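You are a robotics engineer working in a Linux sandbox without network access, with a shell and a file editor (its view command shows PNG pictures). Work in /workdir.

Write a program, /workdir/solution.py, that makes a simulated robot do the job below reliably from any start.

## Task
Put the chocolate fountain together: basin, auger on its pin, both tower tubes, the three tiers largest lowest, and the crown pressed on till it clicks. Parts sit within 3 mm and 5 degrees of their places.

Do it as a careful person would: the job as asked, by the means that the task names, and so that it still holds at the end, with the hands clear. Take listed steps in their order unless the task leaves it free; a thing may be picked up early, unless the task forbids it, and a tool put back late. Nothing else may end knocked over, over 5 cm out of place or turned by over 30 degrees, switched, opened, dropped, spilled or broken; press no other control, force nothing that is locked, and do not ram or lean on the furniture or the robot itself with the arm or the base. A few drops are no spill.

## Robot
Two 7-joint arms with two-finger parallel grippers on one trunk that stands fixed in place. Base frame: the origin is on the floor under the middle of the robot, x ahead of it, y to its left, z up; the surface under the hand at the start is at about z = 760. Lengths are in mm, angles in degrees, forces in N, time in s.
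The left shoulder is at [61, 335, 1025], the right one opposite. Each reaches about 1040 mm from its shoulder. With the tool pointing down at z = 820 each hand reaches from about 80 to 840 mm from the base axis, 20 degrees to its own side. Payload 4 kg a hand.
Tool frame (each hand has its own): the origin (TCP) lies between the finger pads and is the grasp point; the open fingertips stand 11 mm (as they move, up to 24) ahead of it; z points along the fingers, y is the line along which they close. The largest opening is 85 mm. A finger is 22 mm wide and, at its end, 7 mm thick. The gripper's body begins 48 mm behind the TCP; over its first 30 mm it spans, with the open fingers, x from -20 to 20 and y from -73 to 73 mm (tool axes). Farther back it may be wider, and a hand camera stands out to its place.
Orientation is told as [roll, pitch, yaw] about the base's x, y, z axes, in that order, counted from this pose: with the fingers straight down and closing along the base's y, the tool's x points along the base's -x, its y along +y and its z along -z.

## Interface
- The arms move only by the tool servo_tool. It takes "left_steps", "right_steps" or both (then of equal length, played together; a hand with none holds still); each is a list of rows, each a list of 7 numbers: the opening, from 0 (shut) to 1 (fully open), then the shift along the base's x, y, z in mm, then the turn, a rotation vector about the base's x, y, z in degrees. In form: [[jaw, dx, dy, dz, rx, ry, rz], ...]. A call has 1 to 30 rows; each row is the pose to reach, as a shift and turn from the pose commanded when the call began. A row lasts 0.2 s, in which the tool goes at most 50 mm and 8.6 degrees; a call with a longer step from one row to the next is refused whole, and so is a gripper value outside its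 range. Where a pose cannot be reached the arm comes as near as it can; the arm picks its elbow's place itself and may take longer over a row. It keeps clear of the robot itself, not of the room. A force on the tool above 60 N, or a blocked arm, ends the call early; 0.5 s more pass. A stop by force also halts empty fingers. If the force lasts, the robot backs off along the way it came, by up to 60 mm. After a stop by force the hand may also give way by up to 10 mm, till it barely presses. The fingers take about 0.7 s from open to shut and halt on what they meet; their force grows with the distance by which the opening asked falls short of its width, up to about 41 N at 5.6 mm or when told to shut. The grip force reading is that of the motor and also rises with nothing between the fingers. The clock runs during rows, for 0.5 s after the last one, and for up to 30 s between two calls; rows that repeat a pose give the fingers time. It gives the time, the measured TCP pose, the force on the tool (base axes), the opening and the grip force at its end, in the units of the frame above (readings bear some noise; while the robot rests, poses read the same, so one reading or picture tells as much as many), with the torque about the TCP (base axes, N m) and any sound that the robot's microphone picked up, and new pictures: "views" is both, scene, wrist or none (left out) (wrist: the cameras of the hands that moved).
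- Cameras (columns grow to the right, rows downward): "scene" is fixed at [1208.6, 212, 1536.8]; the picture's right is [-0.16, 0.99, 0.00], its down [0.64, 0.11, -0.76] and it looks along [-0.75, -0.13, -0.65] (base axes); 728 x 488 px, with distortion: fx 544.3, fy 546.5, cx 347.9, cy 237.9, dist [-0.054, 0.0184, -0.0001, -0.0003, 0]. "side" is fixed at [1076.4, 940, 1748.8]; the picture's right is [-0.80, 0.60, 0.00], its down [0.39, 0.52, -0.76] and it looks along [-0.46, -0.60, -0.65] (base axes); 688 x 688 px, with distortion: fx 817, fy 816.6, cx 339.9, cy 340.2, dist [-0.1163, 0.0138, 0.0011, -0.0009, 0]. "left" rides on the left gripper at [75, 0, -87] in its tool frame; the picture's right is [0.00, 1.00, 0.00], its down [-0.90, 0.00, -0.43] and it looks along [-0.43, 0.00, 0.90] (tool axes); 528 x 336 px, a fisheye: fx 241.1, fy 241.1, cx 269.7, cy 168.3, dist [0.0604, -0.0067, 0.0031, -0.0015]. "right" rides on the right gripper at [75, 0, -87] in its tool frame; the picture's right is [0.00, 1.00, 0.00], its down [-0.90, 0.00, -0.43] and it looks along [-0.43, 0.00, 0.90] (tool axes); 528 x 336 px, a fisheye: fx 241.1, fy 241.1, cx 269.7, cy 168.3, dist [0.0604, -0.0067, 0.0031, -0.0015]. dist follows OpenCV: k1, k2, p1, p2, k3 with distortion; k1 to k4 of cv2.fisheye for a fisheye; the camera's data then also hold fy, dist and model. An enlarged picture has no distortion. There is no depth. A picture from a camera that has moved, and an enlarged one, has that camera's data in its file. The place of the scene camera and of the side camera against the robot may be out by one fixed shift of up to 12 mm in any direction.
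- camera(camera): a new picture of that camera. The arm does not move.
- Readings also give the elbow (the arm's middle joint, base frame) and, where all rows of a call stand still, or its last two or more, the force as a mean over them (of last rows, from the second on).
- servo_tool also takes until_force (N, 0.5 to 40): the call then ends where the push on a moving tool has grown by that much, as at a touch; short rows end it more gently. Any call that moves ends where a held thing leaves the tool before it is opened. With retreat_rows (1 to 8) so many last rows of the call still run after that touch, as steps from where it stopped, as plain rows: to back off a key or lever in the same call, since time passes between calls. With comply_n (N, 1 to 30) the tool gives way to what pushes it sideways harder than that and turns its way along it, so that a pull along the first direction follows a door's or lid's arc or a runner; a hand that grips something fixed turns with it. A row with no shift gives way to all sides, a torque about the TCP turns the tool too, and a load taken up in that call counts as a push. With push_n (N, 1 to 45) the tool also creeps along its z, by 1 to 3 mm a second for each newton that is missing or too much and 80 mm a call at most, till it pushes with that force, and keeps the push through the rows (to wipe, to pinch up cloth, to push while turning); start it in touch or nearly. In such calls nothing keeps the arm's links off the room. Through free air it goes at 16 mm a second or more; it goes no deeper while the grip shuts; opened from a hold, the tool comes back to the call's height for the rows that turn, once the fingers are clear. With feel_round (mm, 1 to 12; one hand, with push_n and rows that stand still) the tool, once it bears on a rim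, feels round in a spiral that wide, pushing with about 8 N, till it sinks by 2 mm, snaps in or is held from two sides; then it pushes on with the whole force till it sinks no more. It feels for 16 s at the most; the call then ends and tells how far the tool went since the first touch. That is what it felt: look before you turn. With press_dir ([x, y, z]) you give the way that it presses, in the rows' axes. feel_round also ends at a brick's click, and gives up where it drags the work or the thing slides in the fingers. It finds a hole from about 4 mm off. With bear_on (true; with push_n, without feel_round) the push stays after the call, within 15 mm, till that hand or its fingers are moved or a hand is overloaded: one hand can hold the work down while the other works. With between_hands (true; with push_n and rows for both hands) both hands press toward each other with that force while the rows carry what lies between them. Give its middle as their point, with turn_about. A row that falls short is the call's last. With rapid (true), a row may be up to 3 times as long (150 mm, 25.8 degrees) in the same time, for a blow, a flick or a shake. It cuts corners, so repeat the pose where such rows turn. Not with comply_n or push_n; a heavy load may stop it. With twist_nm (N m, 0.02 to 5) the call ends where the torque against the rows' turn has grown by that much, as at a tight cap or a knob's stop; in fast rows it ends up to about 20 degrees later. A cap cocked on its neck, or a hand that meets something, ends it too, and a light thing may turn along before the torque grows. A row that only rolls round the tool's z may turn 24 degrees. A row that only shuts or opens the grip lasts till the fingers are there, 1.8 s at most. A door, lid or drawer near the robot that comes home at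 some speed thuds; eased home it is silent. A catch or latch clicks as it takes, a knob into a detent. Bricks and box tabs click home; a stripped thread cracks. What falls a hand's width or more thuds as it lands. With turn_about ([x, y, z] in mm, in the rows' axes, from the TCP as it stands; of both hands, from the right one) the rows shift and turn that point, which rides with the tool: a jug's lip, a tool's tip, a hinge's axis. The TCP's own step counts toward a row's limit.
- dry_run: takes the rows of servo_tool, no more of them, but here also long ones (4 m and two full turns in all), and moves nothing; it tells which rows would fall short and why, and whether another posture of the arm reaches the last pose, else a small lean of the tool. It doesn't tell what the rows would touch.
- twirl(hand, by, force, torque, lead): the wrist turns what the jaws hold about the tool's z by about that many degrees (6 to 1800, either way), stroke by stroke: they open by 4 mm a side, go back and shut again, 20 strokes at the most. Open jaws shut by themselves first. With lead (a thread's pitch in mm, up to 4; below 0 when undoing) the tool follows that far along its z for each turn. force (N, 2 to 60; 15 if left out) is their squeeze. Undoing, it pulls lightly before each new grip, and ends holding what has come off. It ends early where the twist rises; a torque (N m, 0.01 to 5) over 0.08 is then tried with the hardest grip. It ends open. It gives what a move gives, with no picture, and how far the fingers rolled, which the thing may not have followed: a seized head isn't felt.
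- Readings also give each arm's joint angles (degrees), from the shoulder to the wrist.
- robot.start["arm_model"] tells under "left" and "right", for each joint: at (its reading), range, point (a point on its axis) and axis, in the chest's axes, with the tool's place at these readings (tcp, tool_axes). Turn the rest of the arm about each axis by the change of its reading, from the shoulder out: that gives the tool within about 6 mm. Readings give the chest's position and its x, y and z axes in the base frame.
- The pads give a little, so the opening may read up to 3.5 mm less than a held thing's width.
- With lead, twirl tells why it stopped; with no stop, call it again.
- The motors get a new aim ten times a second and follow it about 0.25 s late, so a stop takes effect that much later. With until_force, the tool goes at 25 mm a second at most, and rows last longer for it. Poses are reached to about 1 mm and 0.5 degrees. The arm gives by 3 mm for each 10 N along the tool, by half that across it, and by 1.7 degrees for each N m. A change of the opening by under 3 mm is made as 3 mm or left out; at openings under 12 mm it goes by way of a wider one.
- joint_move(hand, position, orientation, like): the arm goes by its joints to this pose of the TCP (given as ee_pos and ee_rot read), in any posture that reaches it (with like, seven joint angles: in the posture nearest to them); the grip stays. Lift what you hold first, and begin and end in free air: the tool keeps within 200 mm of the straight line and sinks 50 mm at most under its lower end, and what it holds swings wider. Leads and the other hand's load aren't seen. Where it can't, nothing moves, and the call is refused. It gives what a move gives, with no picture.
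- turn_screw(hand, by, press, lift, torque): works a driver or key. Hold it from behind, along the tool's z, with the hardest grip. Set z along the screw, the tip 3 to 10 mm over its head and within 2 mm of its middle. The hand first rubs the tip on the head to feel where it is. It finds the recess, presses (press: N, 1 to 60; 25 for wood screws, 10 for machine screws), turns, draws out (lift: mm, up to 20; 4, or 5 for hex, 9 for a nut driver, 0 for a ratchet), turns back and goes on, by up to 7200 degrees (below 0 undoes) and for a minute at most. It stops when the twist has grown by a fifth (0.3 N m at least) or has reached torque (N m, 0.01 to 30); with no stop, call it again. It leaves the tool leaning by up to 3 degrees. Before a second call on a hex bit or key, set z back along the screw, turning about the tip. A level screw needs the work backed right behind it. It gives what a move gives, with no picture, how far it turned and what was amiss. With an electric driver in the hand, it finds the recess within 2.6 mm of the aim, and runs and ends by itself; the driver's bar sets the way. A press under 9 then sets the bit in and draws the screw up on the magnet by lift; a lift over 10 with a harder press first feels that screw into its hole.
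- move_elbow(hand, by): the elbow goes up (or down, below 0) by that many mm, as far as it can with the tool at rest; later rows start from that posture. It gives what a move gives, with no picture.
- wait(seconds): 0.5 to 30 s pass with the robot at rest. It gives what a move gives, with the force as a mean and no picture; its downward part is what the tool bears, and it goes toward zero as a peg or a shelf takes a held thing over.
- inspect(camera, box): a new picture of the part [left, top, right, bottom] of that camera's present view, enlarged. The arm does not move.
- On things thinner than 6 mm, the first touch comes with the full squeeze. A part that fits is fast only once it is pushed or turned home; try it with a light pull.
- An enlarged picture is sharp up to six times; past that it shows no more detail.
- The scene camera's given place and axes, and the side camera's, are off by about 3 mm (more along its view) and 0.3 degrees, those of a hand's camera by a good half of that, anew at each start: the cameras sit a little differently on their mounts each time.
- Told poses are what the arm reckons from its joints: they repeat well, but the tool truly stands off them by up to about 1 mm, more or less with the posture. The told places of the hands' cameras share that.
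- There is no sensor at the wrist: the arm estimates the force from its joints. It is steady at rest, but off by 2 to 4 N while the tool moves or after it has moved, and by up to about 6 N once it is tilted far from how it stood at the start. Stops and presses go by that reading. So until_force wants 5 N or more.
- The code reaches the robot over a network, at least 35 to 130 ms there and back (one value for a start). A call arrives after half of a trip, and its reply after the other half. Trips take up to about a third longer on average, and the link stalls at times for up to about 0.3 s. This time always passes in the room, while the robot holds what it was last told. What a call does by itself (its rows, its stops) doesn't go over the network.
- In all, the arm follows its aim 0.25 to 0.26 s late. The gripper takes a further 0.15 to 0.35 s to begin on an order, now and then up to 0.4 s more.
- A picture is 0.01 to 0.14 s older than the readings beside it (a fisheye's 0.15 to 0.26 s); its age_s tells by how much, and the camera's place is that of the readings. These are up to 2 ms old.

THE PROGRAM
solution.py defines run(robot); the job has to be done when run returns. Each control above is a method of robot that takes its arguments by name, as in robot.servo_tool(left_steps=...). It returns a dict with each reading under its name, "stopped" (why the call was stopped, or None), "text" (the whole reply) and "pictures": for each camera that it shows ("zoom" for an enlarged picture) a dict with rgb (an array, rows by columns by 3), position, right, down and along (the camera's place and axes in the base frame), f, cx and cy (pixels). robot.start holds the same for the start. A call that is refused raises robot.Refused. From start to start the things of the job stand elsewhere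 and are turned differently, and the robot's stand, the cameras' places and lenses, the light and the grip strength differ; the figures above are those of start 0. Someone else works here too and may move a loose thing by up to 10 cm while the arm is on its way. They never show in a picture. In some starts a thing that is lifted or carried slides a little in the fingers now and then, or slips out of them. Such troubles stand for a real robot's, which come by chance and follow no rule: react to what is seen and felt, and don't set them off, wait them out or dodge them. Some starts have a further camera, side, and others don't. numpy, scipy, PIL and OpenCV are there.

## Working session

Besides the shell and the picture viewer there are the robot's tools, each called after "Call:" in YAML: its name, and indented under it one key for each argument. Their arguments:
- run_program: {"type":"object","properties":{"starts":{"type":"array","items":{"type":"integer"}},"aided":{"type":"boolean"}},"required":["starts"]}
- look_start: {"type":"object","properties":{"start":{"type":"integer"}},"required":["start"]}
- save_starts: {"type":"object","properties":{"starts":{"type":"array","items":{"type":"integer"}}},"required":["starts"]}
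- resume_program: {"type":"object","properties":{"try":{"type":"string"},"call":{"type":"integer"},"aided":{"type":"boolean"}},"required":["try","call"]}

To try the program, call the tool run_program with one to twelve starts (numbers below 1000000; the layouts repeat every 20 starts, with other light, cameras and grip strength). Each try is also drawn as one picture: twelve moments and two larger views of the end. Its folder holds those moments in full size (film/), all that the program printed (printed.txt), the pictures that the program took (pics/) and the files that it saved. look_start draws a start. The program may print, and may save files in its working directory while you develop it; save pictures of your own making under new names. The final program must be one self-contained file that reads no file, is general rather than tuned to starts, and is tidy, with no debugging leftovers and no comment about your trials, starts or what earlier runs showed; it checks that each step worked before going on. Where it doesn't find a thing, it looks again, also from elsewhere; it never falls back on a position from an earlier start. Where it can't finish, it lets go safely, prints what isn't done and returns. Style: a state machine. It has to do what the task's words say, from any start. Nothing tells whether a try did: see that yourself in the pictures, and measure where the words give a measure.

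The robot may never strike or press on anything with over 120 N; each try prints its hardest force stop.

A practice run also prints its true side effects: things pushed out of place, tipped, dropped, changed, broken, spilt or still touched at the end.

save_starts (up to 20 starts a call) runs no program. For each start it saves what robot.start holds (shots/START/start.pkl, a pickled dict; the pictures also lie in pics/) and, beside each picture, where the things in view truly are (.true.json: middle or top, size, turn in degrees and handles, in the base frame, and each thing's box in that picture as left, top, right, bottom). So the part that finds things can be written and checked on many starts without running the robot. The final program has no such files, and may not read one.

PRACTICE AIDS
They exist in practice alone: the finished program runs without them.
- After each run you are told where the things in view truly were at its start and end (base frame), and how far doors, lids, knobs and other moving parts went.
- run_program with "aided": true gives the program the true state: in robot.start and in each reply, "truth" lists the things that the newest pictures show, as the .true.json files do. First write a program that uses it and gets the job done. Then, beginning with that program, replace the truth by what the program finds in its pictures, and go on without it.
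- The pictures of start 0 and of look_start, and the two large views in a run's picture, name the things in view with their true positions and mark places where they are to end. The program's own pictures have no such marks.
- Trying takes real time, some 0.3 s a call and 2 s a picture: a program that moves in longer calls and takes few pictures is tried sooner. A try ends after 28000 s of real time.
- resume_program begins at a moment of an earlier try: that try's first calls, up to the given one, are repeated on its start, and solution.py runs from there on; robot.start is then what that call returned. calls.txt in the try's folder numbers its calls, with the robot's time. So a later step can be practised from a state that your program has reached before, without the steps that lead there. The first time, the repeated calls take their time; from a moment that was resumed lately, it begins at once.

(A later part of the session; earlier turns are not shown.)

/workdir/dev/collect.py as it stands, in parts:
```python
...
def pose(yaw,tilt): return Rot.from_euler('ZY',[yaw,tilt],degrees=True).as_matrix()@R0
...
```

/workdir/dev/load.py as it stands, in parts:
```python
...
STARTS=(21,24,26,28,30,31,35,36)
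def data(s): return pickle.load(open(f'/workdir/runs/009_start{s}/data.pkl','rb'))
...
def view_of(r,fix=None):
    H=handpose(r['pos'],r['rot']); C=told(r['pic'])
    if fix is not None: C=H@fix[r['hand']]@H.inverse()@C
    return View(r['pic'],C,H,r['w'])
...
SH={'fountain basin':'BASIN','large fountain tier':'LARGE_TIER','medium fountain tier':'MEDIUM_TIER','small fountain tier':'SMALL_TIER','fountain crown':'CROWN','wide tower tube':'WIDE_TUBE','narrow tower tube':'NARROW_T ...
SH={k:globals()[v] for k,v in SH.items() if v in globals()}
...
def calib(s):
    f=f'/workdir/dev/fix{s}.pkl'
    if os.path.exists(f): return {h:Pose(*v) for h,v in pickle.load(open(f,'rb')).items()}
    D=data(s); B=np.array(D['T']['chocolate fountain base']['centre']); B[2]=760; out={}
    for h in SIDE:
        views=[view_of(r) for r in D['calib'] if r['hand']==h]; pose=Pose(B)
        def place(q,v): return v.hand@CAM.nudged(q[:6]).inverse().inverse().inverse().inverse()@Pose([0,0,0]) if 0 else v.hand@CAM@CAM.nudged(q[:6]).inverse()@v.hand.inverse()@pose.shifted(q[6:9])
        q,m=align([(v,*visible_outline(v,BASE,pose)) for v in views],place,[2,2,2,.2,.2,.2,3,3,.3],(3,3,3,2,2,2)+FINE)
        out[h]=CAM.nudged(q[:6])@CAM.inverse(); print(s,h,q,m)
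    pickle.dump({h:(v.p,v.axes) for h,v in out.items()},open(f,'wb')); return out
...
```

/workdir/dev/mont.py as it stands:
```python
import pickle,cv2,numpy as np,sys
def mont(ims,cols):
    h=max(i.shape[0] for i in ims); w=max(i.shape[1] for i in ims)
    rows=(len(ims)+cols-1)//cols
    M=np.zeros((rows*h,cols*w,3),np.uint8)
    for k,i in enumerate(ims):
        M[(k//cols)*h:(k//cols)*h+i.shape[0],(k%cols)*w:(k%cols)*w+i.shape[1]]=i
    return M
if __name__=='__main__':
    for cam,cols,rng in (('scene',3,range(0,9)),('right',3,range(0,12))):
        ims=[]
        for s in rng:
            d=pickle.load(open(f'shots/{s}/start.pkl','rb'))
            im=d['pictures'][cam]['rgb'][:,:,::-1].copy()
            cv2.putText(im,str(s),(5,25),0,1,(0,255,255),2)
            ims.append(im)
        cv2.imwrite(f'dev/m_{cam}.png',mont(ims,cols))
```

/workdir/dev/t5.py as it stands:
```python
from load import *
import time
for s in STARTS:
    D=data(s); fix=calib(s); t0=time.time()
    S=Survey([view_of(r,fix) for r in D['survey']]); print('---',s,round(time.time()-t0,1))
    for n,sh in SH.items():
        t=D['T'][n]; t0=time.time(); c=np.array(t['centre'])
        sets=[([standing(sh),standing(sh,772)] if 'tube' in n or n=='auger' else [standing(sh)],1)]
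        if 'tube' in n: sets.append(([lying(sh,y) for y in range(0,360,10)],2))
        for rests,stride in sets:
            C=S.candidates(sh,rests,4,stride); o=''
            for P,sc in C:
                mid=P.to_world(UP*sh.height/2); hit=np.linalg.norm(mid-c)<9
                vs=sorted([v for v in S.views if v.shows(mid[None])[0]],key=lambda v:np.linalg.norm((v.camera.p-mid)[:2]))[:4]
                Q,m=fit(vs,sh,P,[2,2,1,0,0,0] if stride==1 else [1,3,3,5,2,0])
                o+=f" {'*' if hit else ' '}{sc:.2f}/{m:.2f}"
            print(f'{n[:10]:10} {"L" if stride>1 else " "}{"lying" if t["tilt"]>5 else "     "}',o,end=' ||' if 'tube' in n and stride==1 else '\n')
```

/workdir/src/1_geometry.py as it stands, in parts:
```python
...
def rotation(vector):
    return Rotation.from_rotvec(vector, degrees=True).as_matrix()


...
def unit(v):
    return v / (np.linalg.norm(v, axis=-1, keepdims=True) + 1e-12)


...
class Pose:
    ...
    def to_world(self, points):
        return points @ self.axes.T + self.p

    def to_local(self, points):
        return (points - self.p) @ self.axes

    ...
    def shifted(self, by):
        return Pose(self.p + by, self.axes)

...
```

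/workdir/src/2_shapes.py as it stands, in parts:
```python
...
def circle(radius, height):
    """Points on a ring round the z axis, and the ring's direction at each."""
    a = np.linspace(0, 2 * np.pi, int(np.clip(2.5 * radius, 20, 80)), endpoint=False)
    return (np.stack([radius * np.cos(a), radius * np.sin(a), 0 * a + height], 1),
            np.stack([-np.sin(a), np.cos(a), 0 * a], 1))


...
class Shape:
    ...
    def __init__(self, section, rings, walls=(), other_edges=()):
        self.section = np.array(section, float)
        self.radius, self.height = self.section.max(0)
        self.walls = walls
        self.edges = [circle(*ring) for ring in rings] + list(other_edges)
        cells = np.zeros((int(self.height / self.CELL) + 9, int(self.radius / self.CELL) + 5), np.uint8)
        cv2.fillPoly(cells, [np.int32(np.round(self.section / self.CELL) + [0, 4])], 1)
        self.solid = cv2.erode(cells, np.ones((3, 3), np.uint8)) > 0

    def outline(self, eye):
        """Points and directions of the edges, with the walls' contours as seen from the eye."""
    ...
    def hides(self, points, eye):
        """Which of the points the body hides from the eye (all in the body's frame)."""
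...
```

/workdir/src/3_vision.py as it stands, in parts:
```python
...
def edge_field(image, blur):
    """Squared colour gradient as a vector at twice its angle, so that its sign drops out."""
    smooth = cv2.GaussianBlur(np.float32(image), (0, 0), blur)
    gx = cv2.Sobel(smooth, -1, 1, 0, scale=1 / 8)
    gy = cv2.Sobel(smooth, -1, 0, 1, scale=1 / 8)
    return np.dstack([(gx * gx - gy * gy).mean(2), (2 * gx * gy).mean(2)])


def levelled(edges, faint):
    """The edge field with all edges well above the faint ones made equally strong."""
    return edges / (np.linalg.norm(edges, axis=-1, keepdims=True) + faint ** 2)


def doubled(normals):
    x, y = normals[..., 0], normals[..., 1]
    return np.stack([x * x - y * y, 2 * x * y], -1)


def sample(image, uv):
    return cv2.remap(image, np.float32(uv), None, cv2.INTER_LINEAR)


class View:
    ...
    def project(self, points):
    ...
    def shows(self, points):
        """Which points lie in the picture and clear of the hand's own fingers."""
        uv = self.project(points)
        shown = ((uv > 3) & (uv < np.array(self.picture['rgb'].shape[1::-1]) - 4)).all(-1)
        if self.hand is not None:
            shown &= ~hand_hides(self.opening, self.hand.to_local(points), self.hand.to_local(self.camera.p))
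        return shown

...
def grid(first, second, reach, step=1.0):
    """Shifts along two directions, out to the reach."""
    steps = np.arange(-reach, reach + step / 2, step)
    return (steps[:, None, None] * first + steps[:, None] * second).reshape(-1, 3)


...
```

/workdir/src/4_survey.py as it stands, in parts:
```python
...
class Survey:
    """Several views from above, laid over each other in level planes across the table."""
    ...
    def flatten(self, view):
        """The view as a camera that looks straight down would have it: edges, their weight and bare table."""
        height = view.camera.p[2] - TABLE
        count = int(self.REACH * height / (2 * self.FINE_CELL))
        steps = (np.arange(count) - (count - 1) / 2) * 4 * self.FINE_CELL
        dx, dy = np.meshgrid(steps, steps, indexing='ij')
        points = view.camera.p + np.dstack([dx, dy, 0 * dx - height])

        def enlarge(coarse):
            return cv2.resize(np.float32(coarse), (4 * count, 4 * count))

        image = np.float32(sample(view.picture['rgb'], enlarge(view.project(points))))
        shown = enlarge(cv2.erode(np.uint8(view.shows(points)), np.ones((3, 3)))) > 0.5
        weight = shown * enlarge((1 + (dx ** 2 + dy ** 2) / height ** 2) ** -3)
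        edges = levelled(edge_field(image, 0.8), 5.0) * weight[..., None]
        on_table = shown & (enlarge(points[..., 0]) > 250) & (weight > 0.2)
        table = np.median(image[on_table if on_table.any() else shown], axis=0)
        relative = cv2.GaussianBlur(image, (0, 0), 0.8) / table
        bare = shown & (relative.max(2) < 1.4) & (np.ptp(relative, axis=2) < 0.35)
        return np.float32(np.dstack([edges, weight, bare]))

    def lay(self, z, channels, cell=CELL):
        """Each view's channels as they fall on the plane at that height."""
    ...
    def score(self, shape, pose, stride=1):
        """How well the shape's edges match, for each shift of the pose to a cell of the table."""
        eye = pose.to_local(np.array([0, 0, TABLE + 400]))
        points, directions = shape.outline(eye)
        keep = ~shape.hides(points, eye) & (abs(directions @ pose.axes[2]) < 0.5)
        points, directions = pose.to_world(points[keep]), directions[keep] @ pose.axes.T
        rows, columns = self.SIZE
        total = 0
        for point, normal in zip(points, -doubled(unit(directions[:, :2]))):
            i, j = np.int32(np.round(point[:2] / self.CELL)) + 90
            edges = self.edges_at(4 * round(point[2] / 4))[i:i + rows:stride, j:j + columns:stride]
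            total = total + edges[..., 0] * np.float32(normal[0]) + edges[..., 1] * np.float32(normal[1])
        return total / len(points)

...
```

```bash
cd /workdir; sed -i 's/zip(points, -doubled(unit(directions\[:, :2\])))/zip(points, doubled(unit(directions[:, :2]) * [1, -1]))/' src/4_survey.py; cd dev; time python3 t5.py
```

```text
--- 21 1.5
fountain b         *0.63/0.49  0.20/0.12  0.20/0.11  0.15/0.10
large foun         *0.52/0.33  0.32/0.12  0.30/0.22  0.26/0.15
medium fou          0.56/0.40 *0.50/0.27  0.34/0.26  0.33/0.16
small foun          0.55/0.27 *0.54/0.35  0.37/0.33  0.27/0.10
fountain c         *0.60/0.53  0.47/0.21  0.38/0.24  0.30/0.18
wide tower         *0.49/0.28  0.37/0.21  0.28/0.13  0.26/0.09 ||wide tower L        0.29/0.13  0.29/0.17  0.27/0.10  0.27/0.23
narrow tow         *0.57/0.39  0.33/0.18  0.28/0.11  0.28/0.11 ||narrow tow L        0.28/0.14  0.28/0.16  0.28/0.14  0.26/0.10
auger               0.17/0.09  0.16/0.09  0.16/0.07  0.15/0.09
--- 24 1.5
fountain b         *0.65/0.50  0.21/0.11  0.20/0.11  0.16/0.11
large foun         *0.49/0.26  0.31/0.15  0.30/0.21  0.26/0.23
medium fou          0.54/0.37 *0.52/0.30  0.32/0.25  0.32/0.15
small foun         *0.54/0.33  0.48/0.24  0.39/0.32  0.29/0.16
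fountain c         *0.66/0.68  0.43/0.26  0.30/0.19  0.29/0.18
wide tower         *0.47/0.29  0.27/0.10  0.26/0.10  0.25/0.12 ||wide tower L        0.25/0.09  0.25/0.16  0.24/0.18  0.24/0.17
narrow tow  lying   0.36/0.22  0.31/0.17  0.30/0.14  0.27/0.18 ||narrow tow Llying  *0.36/0.27  0.33/0.12  0.31/0.08  0.26/0.16
auger               0.19/0.08  0.16/0.03  0.15/0.08  0.14/0.10
--- 26 1.8
fountain b         *0.56/0.41  0.20/0.08  0.20/0.12  0.16/0.11
large foun         *0.53/0.35  0.30/0.13  0.29/0.24  0.29/0.21
medium fou          0.61/0.39 *0.50/0.31  0.33/0.14  0.32/0.30
small foun          0.52/0.28 *0.52/0.36  0.39/0.34  0.32/0.16
fountain c         *0.63/0.59  0.48/0.27  0.42/0.22  0.26/0.19
wide tower         *0.47/0.33  0.35/0.13  0.33/0.12  0.29/0.09 ||wide tower L        0.27/0.24  0.26/0.11  0.25/0.15  0.24/0.18
narrow tow         *0.51/0.34  0.31/0.10  0.29/0.12  0.27/0.20 ||narrow tow L        0.29/0.20  0.26/0.08  0.25/0.16  0.25/0.13
auger               0.19/0.10  0.17/0.07  0.15/0.13  0.15/0.07
--- 28 1.4
fountain b         *0.58/0.47  0.21/0.13  0.19/0.11  0.15/0.10
large foun         *0.46/0.26  0.34/0.17  0.27/0.14  0.26/0.15
medium fou         *0.49/0.30  0.48/0.39  0.33/0.15  0.33/0.24
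small foun          0.52/0.29 *0.48/0.31  0.41/0.33  0.29/0.14
fountain c          0.60/0.28 *0.55/0.50  0.37/0.21  0.32/0.17
wide tower          0.48/0.14  0.43/0.11  0.42/0.23 *0.41/0.31 ||wide tower L        0.35/0.15  0.33/0.14  0.31/0.15  0.30/0.13
narrow tow         *0.61/0.31  0.53/0.18  0.37/0.13  0.25/0.17 ||narrow tow L        0.28/0.16  0.27/0.12  0.27/0.13  0.27/0.11
auger               0.24/0.11  0.22/0.11  0.21/0.19  0.21/0.08
--- 30 1.4
fountain b         *0.63/0.52  0.19/0.12  0.18/0.11  0.17/0.14
large foun         *0.57/0.37  0.35/0.17  0.29/0.22  0.27/0.17
medium fou          0.61/0.38 *0.48/0.24  0.35/0.17  0.34/0.14
small foun          0.52/0.23 *0.52/0.28  0.40/0.33  0.30/0.12
fountain c         *0.61/0.58  0.48/0.29  0.38/0.24  0.34/0.18
wide tower         *0.62/0.35  0.36/0.13  0.27/0.11  0.22/0.10 ||wide tower L        0.30/0.16  0.28/0.10  0.27/0.09  0.26/0.17
narrow tow  lying   0.38/0.21  0.36/0.17  0.27/0.16  0.26/0.15 ||narrow tow Llying  *0.33/0.15  0.32/0.21  0.32/0.09  0.32/0.20
auger               0.14/0.06  0.14/0.09  0.13/0.15  0.13/0.05
--- 31 1.8
fountain b         *0.66/0.46  0.21/0.13  0.19/0.11  0.14/0.11
large foun         *0.45/0.25  0.32/0.22  0.30/0.21  0.29/0.18
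medium fou          0.54/0.39 *0.49/0.25  0.36/0.23  0.28/0.19
small foun          0.63/0.28 *0.51/0.31  0.42/0.34  0.23/0.14
fountain c         *0.58/0.60  0.50/0.32  0.42/0.24  0.32/0.16
wide tower         *0.45/0.29  0.32/0.12  0.29/0.14  0.27/0.14 ||wide tower L        0.23/0.18  0.23/0.14  0.23/0.09  0.23/0.14
narrow tow         *0.43/0.31  0.41/0.18  0.28/0.18  0.26/0.19 ||narrow tow L        0.25/0.20  0.23/0.17  0.22/0.14  0.22/0.15
auger               0.16/0.15 *0.16/0.26  0.14/0.09  0.14/0.08
--- 35 1.4
fountain b         *0.59/0.45  0.21/0.12  0.20/0.12  0.18/0.09
large foun         *0.55/0.35  0.29/0.23  0.28/0.21  0.26/0.17
medium fou          0.60/0.43 *0.47/0.29  0.33/0.27  0.32/0.16
small foun         *0.53/0.37  0.50/0.27  0.39/0.35  0.27/0.24
fountain c         *0.58/0.54  0.47/0.26  0.35/0.17  0.27/0.21
wide tower         *0.62/0.42  0.34/0.12  0.32/0.13  0.29/0.09 ||wide tower L        0.28/0.11  0.28/0.16  0.26/0.10  0.26/0.07
narrow tow  lying   0.28/0.11  0.26/0.20  0.26/0.09  0.25/0.10 ||narrow tow Llying  *0.31/0.17  0.28/0.12  0.28/0.12  0.27/0.12
auger               0.17/0.04  0.17/0.06  0.15/0.07  0.15/0.07
--- 36 1.9
fountain b         *0.64/0.48  0.19/0.12  0.18/0.10  0.15/0.10
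large foun         *0.45/0.27  0.31/0.22  0.30/0.15  0.25/0.21
medium fou          0.55/0.40 *0.51/0.29  0.33/0.15  0.31/0.25
small foun          0.57/0.26 *0.52/0.36  0.36/0.35  0.28/0.15
fountain c         *0.61/0.59  0.46/0.22  0.37/0.25  0.29/0.19
wide tower  lying   0.37/0.27  0.27/0.12  0.23/0.09  0.22/0.11 ||wide tower Llying  *0.29/0.16  0.26/0.12  0.26/0.11  0.26/0.13
narrow tow         *0.52/0.36  0.30/0.19  0.26/0.13  0.26/0.16 ||narrow tow L        0.32/0.12  0.31/0.12  0.26/0.14  0.26/0.11
auger               0.14/0.07 *0.14/0.25  0.14/0.05  0.14/0.05
real	1m6.086s
user	1m11.320s
sys	0m1.505s
```

```bash
cd /workdir/dev; cat > t6.py <<'E'
from load import *
ims=[]
for s in (24,26,35,36):
    D=data(s); fix=calib(s)
    S=Survey([view_of(r,fix) for r in D['survey']])
    H=np.zeros(S.SIZE,np.float32)
    for z in range(768,1060,8):
        L=np.array(list(S.lay(z,slice(2,4))))
        occ=(L[...,1].max(0)<.5)&((L[...,0]>0).sum(0)>=2)
        H[occ]=z-760
    im=cv2.applyColorMap(np.uint8(np.clip(H*.9,0,255)),cv2.COLORMAP_TURBO); im[H==0]=0
    for n,t in D['T'].items():
        ij=(np.array(t['centre'][:2])-S.CORNER)/2; cv2.circle(im,(int(ij[1]),int(ij[0])),2,(255,255,255),-1); cv2.putText(im,n[:9],(int(ij[1]),int(ij[0])-5),0,.35,(255,255,255))
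    ims.append(im)
cv2.imwrite('e1.png',mont(ims,2))
E
time python3 t6.py
```

```text
real	0m19.912s
user	0m23.780s
sys	0m1.691s
```

View /workdir/dev/e1.png

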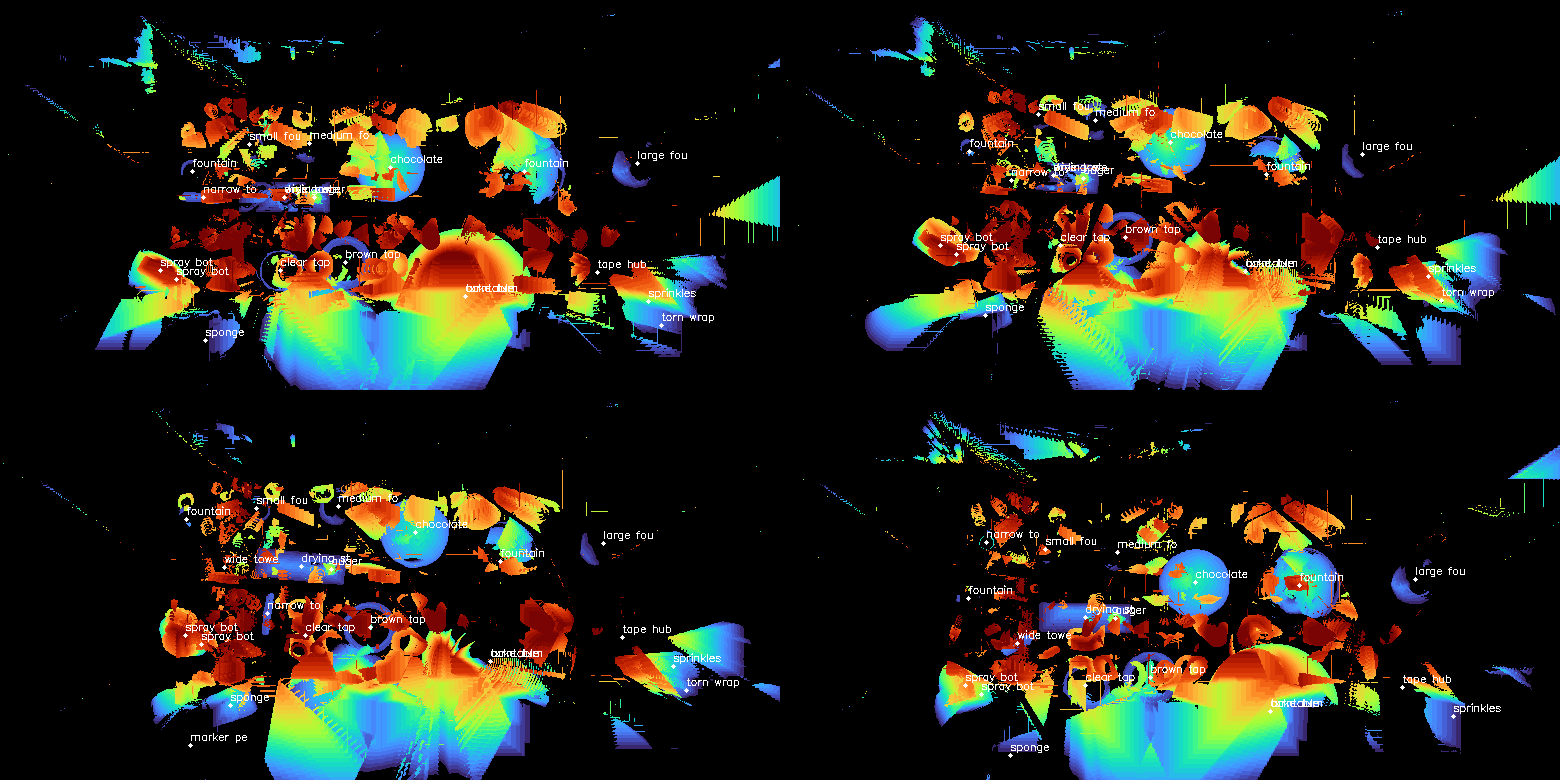

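```bash
cd /workdir; sed -i 's/return np.float32(np.dstack(\[edges, weight, bare\]))/return np.float32(np.dstack([edges, weight, bare, np.log(relative + 0.1)]))/' src/4_survey.py; cd dev; cat > t6.py <<'E'
from load import *
ims=[]
for s in (24,26,35,36,21,31):
    D=data(s); fix=calib(s)
    S=Survey([view_of(r,fix) for r in D['survey']])
    zs=np.arange(768,1060,6); V=[]
    for z in zs:
        L=np.array(list(S.lay(z,slice(2,7),6)))
        seen=L[...,0]>0.03; n=seen.sum(0)
        col=L[...,2:]; mean=(col*seen[...,None]).sum(0)/np.maximum(n,1)[...,None]
        d=(col-mean)*seen[...,None]; chroma=d-d.mean(-1,keepdims=True)
        sd=np.sqrt((chroma**2).sum((0,3))/np.maximum(n,1))
        V.append(((L[...,1]*seen).max(0)<.5)&(n>=3)&(sd<.25))
    V=np.array(V); V=ndimage.binary_opening(V,np.ones((1,2,2))); lab,k=ndimage.label(V); keep=np.unique(lab[:6]); V=np.isin(lab,keep[keep>0])
    H=(V*(zs-760)[:,None,None]).max(0); H=cv2.resize(np.float32(H),None,fx=3,fy=3,interpolation=0)
    im=cv2.applyColorMap(np.uint8(np.clip(H*.9,0,255)),cv2.COLORMAP_TURBO); im[H==0]=0
    for n,t in D['T'].items():
        ij=(np.array(t['centre'][:2])-S.CORNER)/2; cv2.circle(im,(int(ij[1]),int(ij[0])),2,(255,255,255),-1); cv2.putText(im,n[:9],(int(ij[1]),int(ij[0])-5),0,.35,(255,255,255))
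    ij=(np.array(D['T']['chocolate fountain base']['centre'][:2])+[257,150]-S.CORNER)/2; cv2.circle(im,(int(ij[1]),int(ij[0])),70,(255,255,255),1)
    ims.append(im)
cv2.imwrite('e1.png',mont(ims,2))
E
time python3 t6.py
```

```text
real	0m30.908s
user	0m29.925s
sys	0m1.344s
```

View /workdir/dev/e1.png

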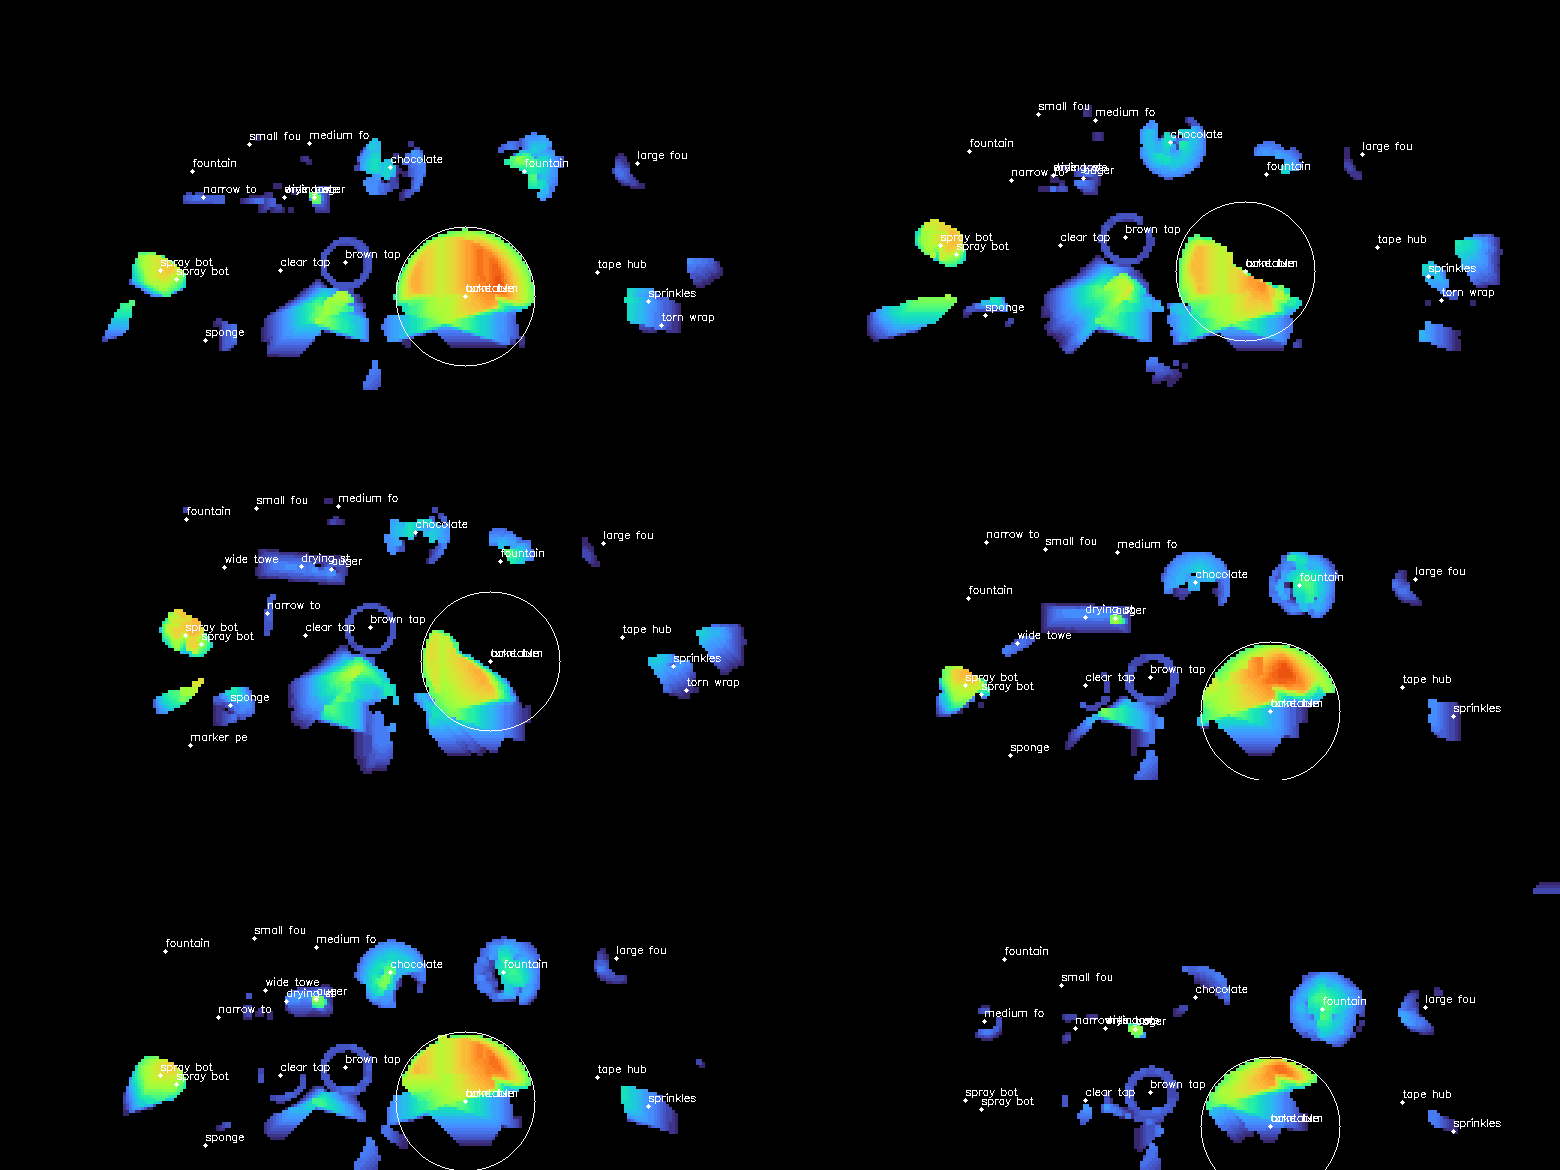

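```bash
cd /workdir; cat > src/4_survey.py <<'E'
# ---------------------------------------------------------------------------- finding things

class Survey:
    """Several views from above, laid over each other in level planes across the table."""

    CORNER, SIZE, CELL, BORDER = np.array([120.0, -762.0]), (390, 762), 2.0, 60
    FINE_CELL, REACH = 1.5, 1.2

    def __init__(self, views):
        self.views = views
        self.flats = [self.flatten(view) for view in views]
        self.layers = {}

    def flatten(self, view):
        """The view as a camera that looks straight down would have it.

        Its channels: weight, not bare table, the edge field (two) and the colour (three).
        """
        height = view.camera.p[2] - TABLE
        count = int(self.REACH * height / (2 * self.FINE_CELL))
        steps = (np.arange(count) - (count - 1) / 2) * 4 * self.FINE_CELL
        dx, dy = np.meshgrid(steps, steps, indexing='ij')
        points = view.camera.p + np.dstack([dx, dy, 0 * dx - height])

        def enlarge(coarse):
            return cv2.resize(np.float32(coarse), (4 * count, 4 * count))

        image = np.float32(sample(view.picture['rgb'], enlarge(view.project(points))))
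        shown = enlarge(cv2.erode(np.uint8(view.shows(points)), np.ones((3, 3)))) > 0.5
        weight = shown * enlarge((1 + (dx ** 2 + dy ** 2) / height ** 2) ** -3)
        pixels = image[shown][::7]
        brightness = pixels.mean(1)
        darker = (brightness > np.percentile(brightness, 15)) & (brightness <= np.percentile(brightness, 50))
        relative = cv2.GaussianBlur(image, (0, 0), 0.8) / np.median(pixels[darker], axis=0)
        covered = (relative.max(2) > 1.55) | (np.ptp(relative, axis=2) > 0.35)
        colour = np.log(relative + 0.1)
        return np.float32(np.dstack([weight, covered, levelled(edge_field(image, 0.8), 5.0),
                                     colour - colour.mean(2, keepdims=True)]))

    def lay(self, z, channels, cell=CELL):
        """The first channels of all views as they fall on the plane at that height."""
        size = tuple(int(n * self.CELL / cell) for n in self.SIZE[::-1])
        laid = []
        for view, flat in zip(self.views, self.flats):
            eye = view.camera.p
            gain = (eye[2] - TABLE) / max(eye[2] - z, 1) / self.FINE_CELL
            x, y = (self.CORNER - eye[:2]) * gain + (len(flat) - 1) / 2
            warp = np.array([[gain * cell, 0, y], [0, gain * cell, x]])
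            laid.append(cv2.warpAffine(flat, warp, size, flags=cv2.INTER_LINEAR | cv2.WARP_INVERSE_MAP)[..., :channels])
        return np.array(laid)

    def layer(self, point, stride):
        """The views' mean cover and edge field at the point, for each shift of it to a cell."""
        z = 4 * round(point[2] / 4)
        if z not in self.layers:
            laid = self.lay(z, 4)
            mean = (laid[..., :1] * laid[..., 1:]).sum(0) / (laid[..., :1].sum(0) + 0.2)
            self.layers[z] = [np.pad(cv2.GaussianBlur(mean[..., k], (0, 0), 0.7), self.BORDER) for k in range(3)]
        i, j = np.int32(np.round(point[:2] / self.CELL)) + self.BORDER
        return [plane[i:i + self.SIZE[0]:stride, j:j + self.SIZE[1]:stride] for plane in self.layers[z]]

    def score(self, shape, pose, stride):
        """How much the views look like the shape, for each shift of the pose to a cell."""
        eye = pose.to_local(UP * (TABLE + 400))
        points, directions = shape.outline(eye)
        keep = ~shape.hides(points, eye) & (abs(directions @ pose.axes[2]) < 0.5)
        normals = np.float32(doubled(unit((directions[keep] @ pose.axes.T)[:, :2]) * [1, -1]))
        total = 0
        for point, normal in zip(pose.to_world(points[keep]), normals):
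            _, even, odd = self.layer(point, stride)
            total = total + even * normal[0] + odd * normal[1]
        total /= len(normals)
        if shape.slender and (shape is AUGER or abs(pose.z[2]) < 0.5):
            spine = pose.to_world(np.outer(np.linspace(0.05, 0.95, 7) * shape.height, UP))
            across = unit(np.cross(pose.z, UP))[None] if abs(pose.z[2]) < 0.5 else np.eye(3)[:2]
            flanks = (spine[:, None] + np.vstack([across, -across]) * (shape.radius + 7)).reshape(-1, 3)
            total += 0.7 * (np.mean([self.layer(p, stride)[0] for p in spine], 0)
                            - np.mean([self.layer(p, stride)[0] for p in flanks], 0))
        return total

    def candidates(self, shape, rests, count):
        """The most likely poses of the shape with their scores, given the ways in which it may rest."""
        stride = 1 if len(rests) < 5 else 2
        scores = np.array([self.score(shape, rest, stride) for rest in rests])
        best = scores.max(0)
        peaks = np.argwhere(best == ndimage.maximum_filter(best, 24 // stride + 1))
        peaks = peaks[np.argsort(-best[tuple(peaks.T)])[:count]]
        return [(best[i, j], rests[scores[:, i, j].argmax()].shifted([*(self.CORNER + self.CELL * stride * np.array([i, j])), 0]))
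                for i, j in peaks]

    def hull(self, cell):
        """Cells (x, y, z from the table up) through which hardly any view sees the bare table."""
        solid, doubtful = [], []
        for z in np.arange(TABLE + cell, TABLE + 290, cell):
            laid = self.lay(z, 7, cell)
            seen = laid[..., 0] > 0.03
            count = seen.sum(0)
            bare = (seen & (laid[..., 1] < 0.5)).sum(0)
            colour = laid[..., 4:] * seen[..., None]
            variance = ((colour ** 2).sum(0) - colour.sum(0) ** 2 / np.maximum(count, 1)[..., None]).sum(-1)
            solid.append((bare <= count // 6) & (count >= 3) & (variance < 0.09 * count))
            doubtful.append(bare == 0)
        solid = ndimage.binary_opening(solid, np.ones((1, 2, 2)))
        labels, _ = ndimage.label(solid)
        solid &= np.isin(labels, labels[:5])
        for k in range(1, len(solid)):
            solid[k] |= solid[k - 1] & doubtful[k]
        return np.moveaxis(solid, 0, 2)


def standing(level=TABLE):
    return Pose(UP * level)


def lying(shape, yaw, pitch=2.0):
    """On its side, with the middle over the origin and the top end toward the yaw."""
    axes = rotation([0, 0, yaw]) @ rotation([0, 90 + pitch, 0])
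    r, z = shape.section.T
    height = TABLE + (r * np.cos(np.radians(pitch)) + (z - shape.height / 2) * np.sin(np.radians(pitch))).max()
    return Pose(UP * height - axes[:, 2] * shape.height / 2, axes)


E
python3 - <<'E'
p='/workdir/src/2_shapes.py'; s=open(p).read()
s=s.replace("        self.walls = walls\n","        self.slender = self.height > 3 * self.radius\n        self.walls = walls\n")
open(p,'w').write(s)
E
cd dev; cat > t5.py <<'E'
from load import *
import time
ims=[]
for s in STARTS:
    D=data(s); fix=calib(s); t0=time.time()
    S=Survey([view_of(r,fix) for r in D['survey']]); print('---',s,round(time.time()-t0,1))
    for n,sh in SH.items():
        t=D['T'][n]; t0=time.time(); c=np.array(t['centre'])
        if not sh.slender or ('tube' in n and t['tilt']<5): continue
        rests=[standing(),standing(772)] if t['tilt']<5 else [lying(sh,y) for y in range(0,360,10)]
        o=''
        for sc,P in S.candidates(sh,rests,4):
            mid=P.to_world(UP*sh.height/2); hit=np.linalg.norm(mid-c)<15
            o+=f" {'*' if hit else ' '}{sc:.2f}"+(f'{mid-c}{P.z}' if hit else '')
        print(f'{n[:10]:10}',o,round(time.time()-t0,1))
    t0=time.time(); V=S.hull(6); print(time.time()-t0)
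    H=(V*(np.arange(V.shape[2])*6+6)).max(2); H=cv2.resize(np.float32(H),None,fx=3,fy=3,interpolation=0)
    im=cv2.applyColorMap(np.uint8(np.clip(H*.9,0,255)),cv2.COLORMAP_TURBO); im[H==0]=0
    for n,t in D['T'].items():
        ij=(np.array(t['centre'][:2])-S.CORNER)/2; cv2.circle(im,(int(ij[1]),int(ij[0])),2,(255,255,255),-1); cv2.putText(im,n[:9],(int(ij[1]),int(ij[0])-5),0,.35,(255,255,255))
    ij=(np.array(D['T']['chocolate fountain base']['centre'][:2])+[257,150]-S.CORNER)/2; cv2.circle(im,(int(ij[1]),int(ij[0])),70,(255,255,255),1)
    ims.append(im[50:370])
cv2.imwrite('e1.png',mont(ims,2))
E
time python3 t5.py
```

```text
--- 21 2.4
auger        0.47  0.44  0.33  0.32 4.1
1.4744172096252441
--- 24 2.1
narrow tow  *0.97[ 2.   -1.    1.29][-0.   -1.   -0.03]  0.62  0.58  0.58 2.4
auger        0.36  0.36  0.35  0.29 3.6
1.5445435047149658
--- 26 1.9
auger        0.36  0.33  0.32  0.32 2.8
1.3730299472808838
--- 28 1.7
auger        0.51  0.44  0.39  0.38 3.2
1.1998329162597656
--- 30 1.7
narrow tow  *0.98[0.   1.   1.29][ 0.94 -0.34 -0.03]  0.63  0.61  0.61 1.7
auger        0.46  0.43  0.33  0.32 2.2
1.1143388748168945
--- 31 1.8
auger        0.44  0.43  0.30 *0.30[0. 1. 0.][0. 0. 1.] 3.4
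1.4968266487121582
--- 35 1.9
narrow tow  *0.84[1.   3.   1.29][ 0.98 -0.17 -0.03]  0.59  0.59  0.55 2.3
auger        0.39  0.34  0.30  0.29 2.9
1.261946439743042
--- 36 1.6
wide tower  *0.89[-2.   0.   1.4][ 0.5  -0.87 -0.03]  0.61  0.56  0.55 1.7
auger        0.45  0.45 *0.33[1. 0. 0.][0. 0. 1.]  0.32 2.7
1.2008867263793945
real	0m59.399s
user	1m4.225s
sys	0m4.305s
```

View /workdir/dev/e1.png

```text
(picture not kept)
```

```bash
cd /workdir; python3 - <<'E'
p='/workdir/src/4_survey.py'; s=open(p).read()
old=s[s.index("            mean = (laid[..., :1] * laid"):s.index("        i, j = np.int32(np.round(point")]
new='''            weight, seen = laid[..., 0], laid[..., 0] > 0.03
            cover = ((seen * laid[..., 1]).sum(0) / np.maximum(seen.sum(0), 3)) ** 4
            edges = [(weight * laid[..., k]).sum(0) / (weight.sum(0) + 0.2) for k in (2, 3)]
            self.layers[z] = [np.pad(cv2.GaussianBlur(np.float32(plane), (0, 0), 0.7), self.BORDER)
                              for plane in (cover, *edges)]
'''
s=s.replace(old,new).replace("np.linspace(0.05, 0.95, 7)","np.linspace(0.15, 0.9, 7)")
open(p,'w').write(s)
E
cd dev; sed -i 's/^    t0=time.time(); V=S.hull.*/    continue/; /^cv2.imwrite/d' t5.py; time python3 t5.py
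cat > t7.py <<'E'
from load import *
import time
# confusion: every look zoom against every shape
R={}
X,Y=np.eye(3)[:2]
for s in STARTS:
    D=data(s); fix=calib(s)
    for n0 in SH:
        r=[r for r in D['look'] if r['name']==n0][-1]
        t=(r['truth'] or [D['T'][n0]])[0]; v=view_of(r,fix); c=np.array(t['centre'],float)
        for n,sh in SH.items():
            best=0
            for lev in ((760,772) if sh.slender else (760,)):
                P,m=fit([v],sh,Pose([c[0],c[1],lev],rotation([0,0,-90])),[2,2,.5,0,0,5*(sh is AUGER)],grid(X,Y,6)); best=max(best,m)
            R.setdefault((n0+('L' if t['tilt']>5 else ''),n),[]).append(best)
        if t['tilt']>5:
            for n in ('wide tower tube','narrow tower tube'):
                sh=SH[n]; out=[]
                for y in range(0,360,10):
                    P0=lying(sh,y).shifted([c[0],c[1],0]); P,m=fit([v],sh,P0,[.5,2,2,5,1,0],grid(X,Y,4)); out.append((round(m,2),y,P.to_world(UP*sh.height/2)-c))
                out.sort(key=lambda o:-o[0]); print(s,n0,n,out[:2],[o[:2] for o in out[2:5]])
for n0 in sorted({k[0] for k in R}):
    print(f'{n0[:9]+n0[-1]:11}',' '.join((f'[{min(R[n0,n]):.2f}]' if n==n0 else f' {max(R[n0,n]):.2f} ') for n in SH))
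E
time python3 t7.py
```

```text
--- 21 2.0
auger       *0.56[0. 2. 0.][0. 0. 1.]  0.32  0.29  0.27 3.8
--- 24 1.8
narrow tow  *0.99[-2.   -1.    1.29][-0.   -1.   -0.03]  0.79  0.73  0.70 2.1
auger       *0.55[2. 1. 0.][0. 0. 1.]  0.34  0.34  0.33 2.8
--- 26 2.1
auger       *0.56[-2.  0.  0.][0. 0. 1.]  0.41  0.37  0.35 3.3
--- 28 1.7
auger       *0.62[0. 2. 0.][0. 0. 1.]  0.42  0.34  0.31 2.8
--- 30 2.1
narrow tow  *1.05[0.   1.   1.29][ 0.94 -0.34 -0.03]  0.78  0.76  0.75 1.8
auger       *0.51[0. 0. 0.][0. 0. 1.]  0.31  0.27  0.27 2.4
--- 31 2.0
auger       *0.59[0. 1. 0.][0. 0. 1.]  0.36  0.34  0.34 2.7
--- 35 1.6
narrow tow  *0.97[ 1.   -1.    1.29][ 0.98 -0.17 -0.03]  0.75  0.70  0.64 1.7
auger       *0.56[0. 0. 0.][0. 0. 1.]  0.38  0.37  0.36 2.3
--- 36 2.1
wide tower  *0.93[-2.   0.   1.4][ 0.5  -0.87 -0.03]  0.75  0.74  0.74 1.5
auger       *0.64[-1.  0.  0.][0. 0. 1.]  0.44  0.36  0.29 2.5
24 narrow tower tube wide tower tube [(0.17, 270, array([-3.32, -4.34,  6.38])), (0.15, 90, array([-3.05,  4.29,  6.42]))] [(0.11, 80), (0.11, 180), (0.1, 100)]
24 narrow tower tube narrow tower tube [(0.18, 270, array([-4.27, -0.24,  1.32])), (0.15, 80, array([-2.8 , -0.87,  1.27]))] [(0.15, 90), (0.15, 260), (0.1, 70)]
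30 narrow tower tube wide tower tube [(0.18, 260, array([-5.34,  1.19,  6.38])), (0.17, 340, array([-0.27, -5.53,  6.39]))] [(0.15, 250), (0.14, 350), (0.13, 0)]
30 narrow tower tube narrow tower tube [(0.36, 340, array([-0.41, -0.86,  1.24])), (0.21, 160, array([-1.72, -0.5 ,  1.11]))] [(0.15, 350), (0.14, 150), (0.14, 170)]
35 narrow tower tube wide tower tube [(0.15, 350, array([-0.06, -2.96,  6.47])), (0.14, 260, array([2.79, 1.75, 6.35]))] [(0.13, 170), (0.12, 0), (0.12, 340)]
35 narrow tower tube narrow tower tube [(0.41, 350, array([-0.93,  1.05,  1.26])), (0.2, 0, array([-0.88,  0.68,  1.17]))] [(0.15, 170), (0.15, 270), (0.12, 260)]
36 wide tower tube wide tower tube [(0.31, 300, array([-2.64,  0.85,  1.4 ])), (0.22, 120, array([-1.91,  1.33,  1.24]))] [(0.16, 310), (0.14, 320), (0.13, 290)]
36 wide tower tube narrow tower tube [(0.2, 120, array([ 1.23, -4.51, -3.7 ])), (0.16, 300, array([ 0.75, -4.36, -3.75]))] [(0.15, 130), (0.14, 110), (0.14, 290)]
augerr       0.08   0.12   0.14   0.16   0.15   0.14   0.15  [0.56]
fountain n  [0.89]  0.19   0.12   0.12   0.27   0.12   0.28   0.32 
fountain n   0.10   0.11   0.11   0.16  [0.90]  0.28   0.25   0.46 
large four   0.12  [0.76]  0.31   0.20   0.19   0.26   0.32   0.21 
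medium for   0.07   0.20  [0.63]  0.37   0.22   0.27   0.39   0.36 
narrow toe   0.09   0.18   0.32   0.34   0.16   0.19  [0.72]  0.19 
narrow toL   0.05   0.06   0.08   0.10   0.08   0.08   0.10   0.13 
small four   0.09   0.26   0.47  [0.74]  0.36   0.17   0.26   0.11 
wide towee   0.12   0.18   0.21   0.21   0.14  [0.67]  0.23   0.17 
wide toweL   0.06   0.06   0.08   0.07   0.09   0.07   0.07   0.08 
real	0m46.107s
user	0m51.382s
sys	0m3.148s

real	0m22.820s
user	0m22.853s
sys	0m0.276s
```

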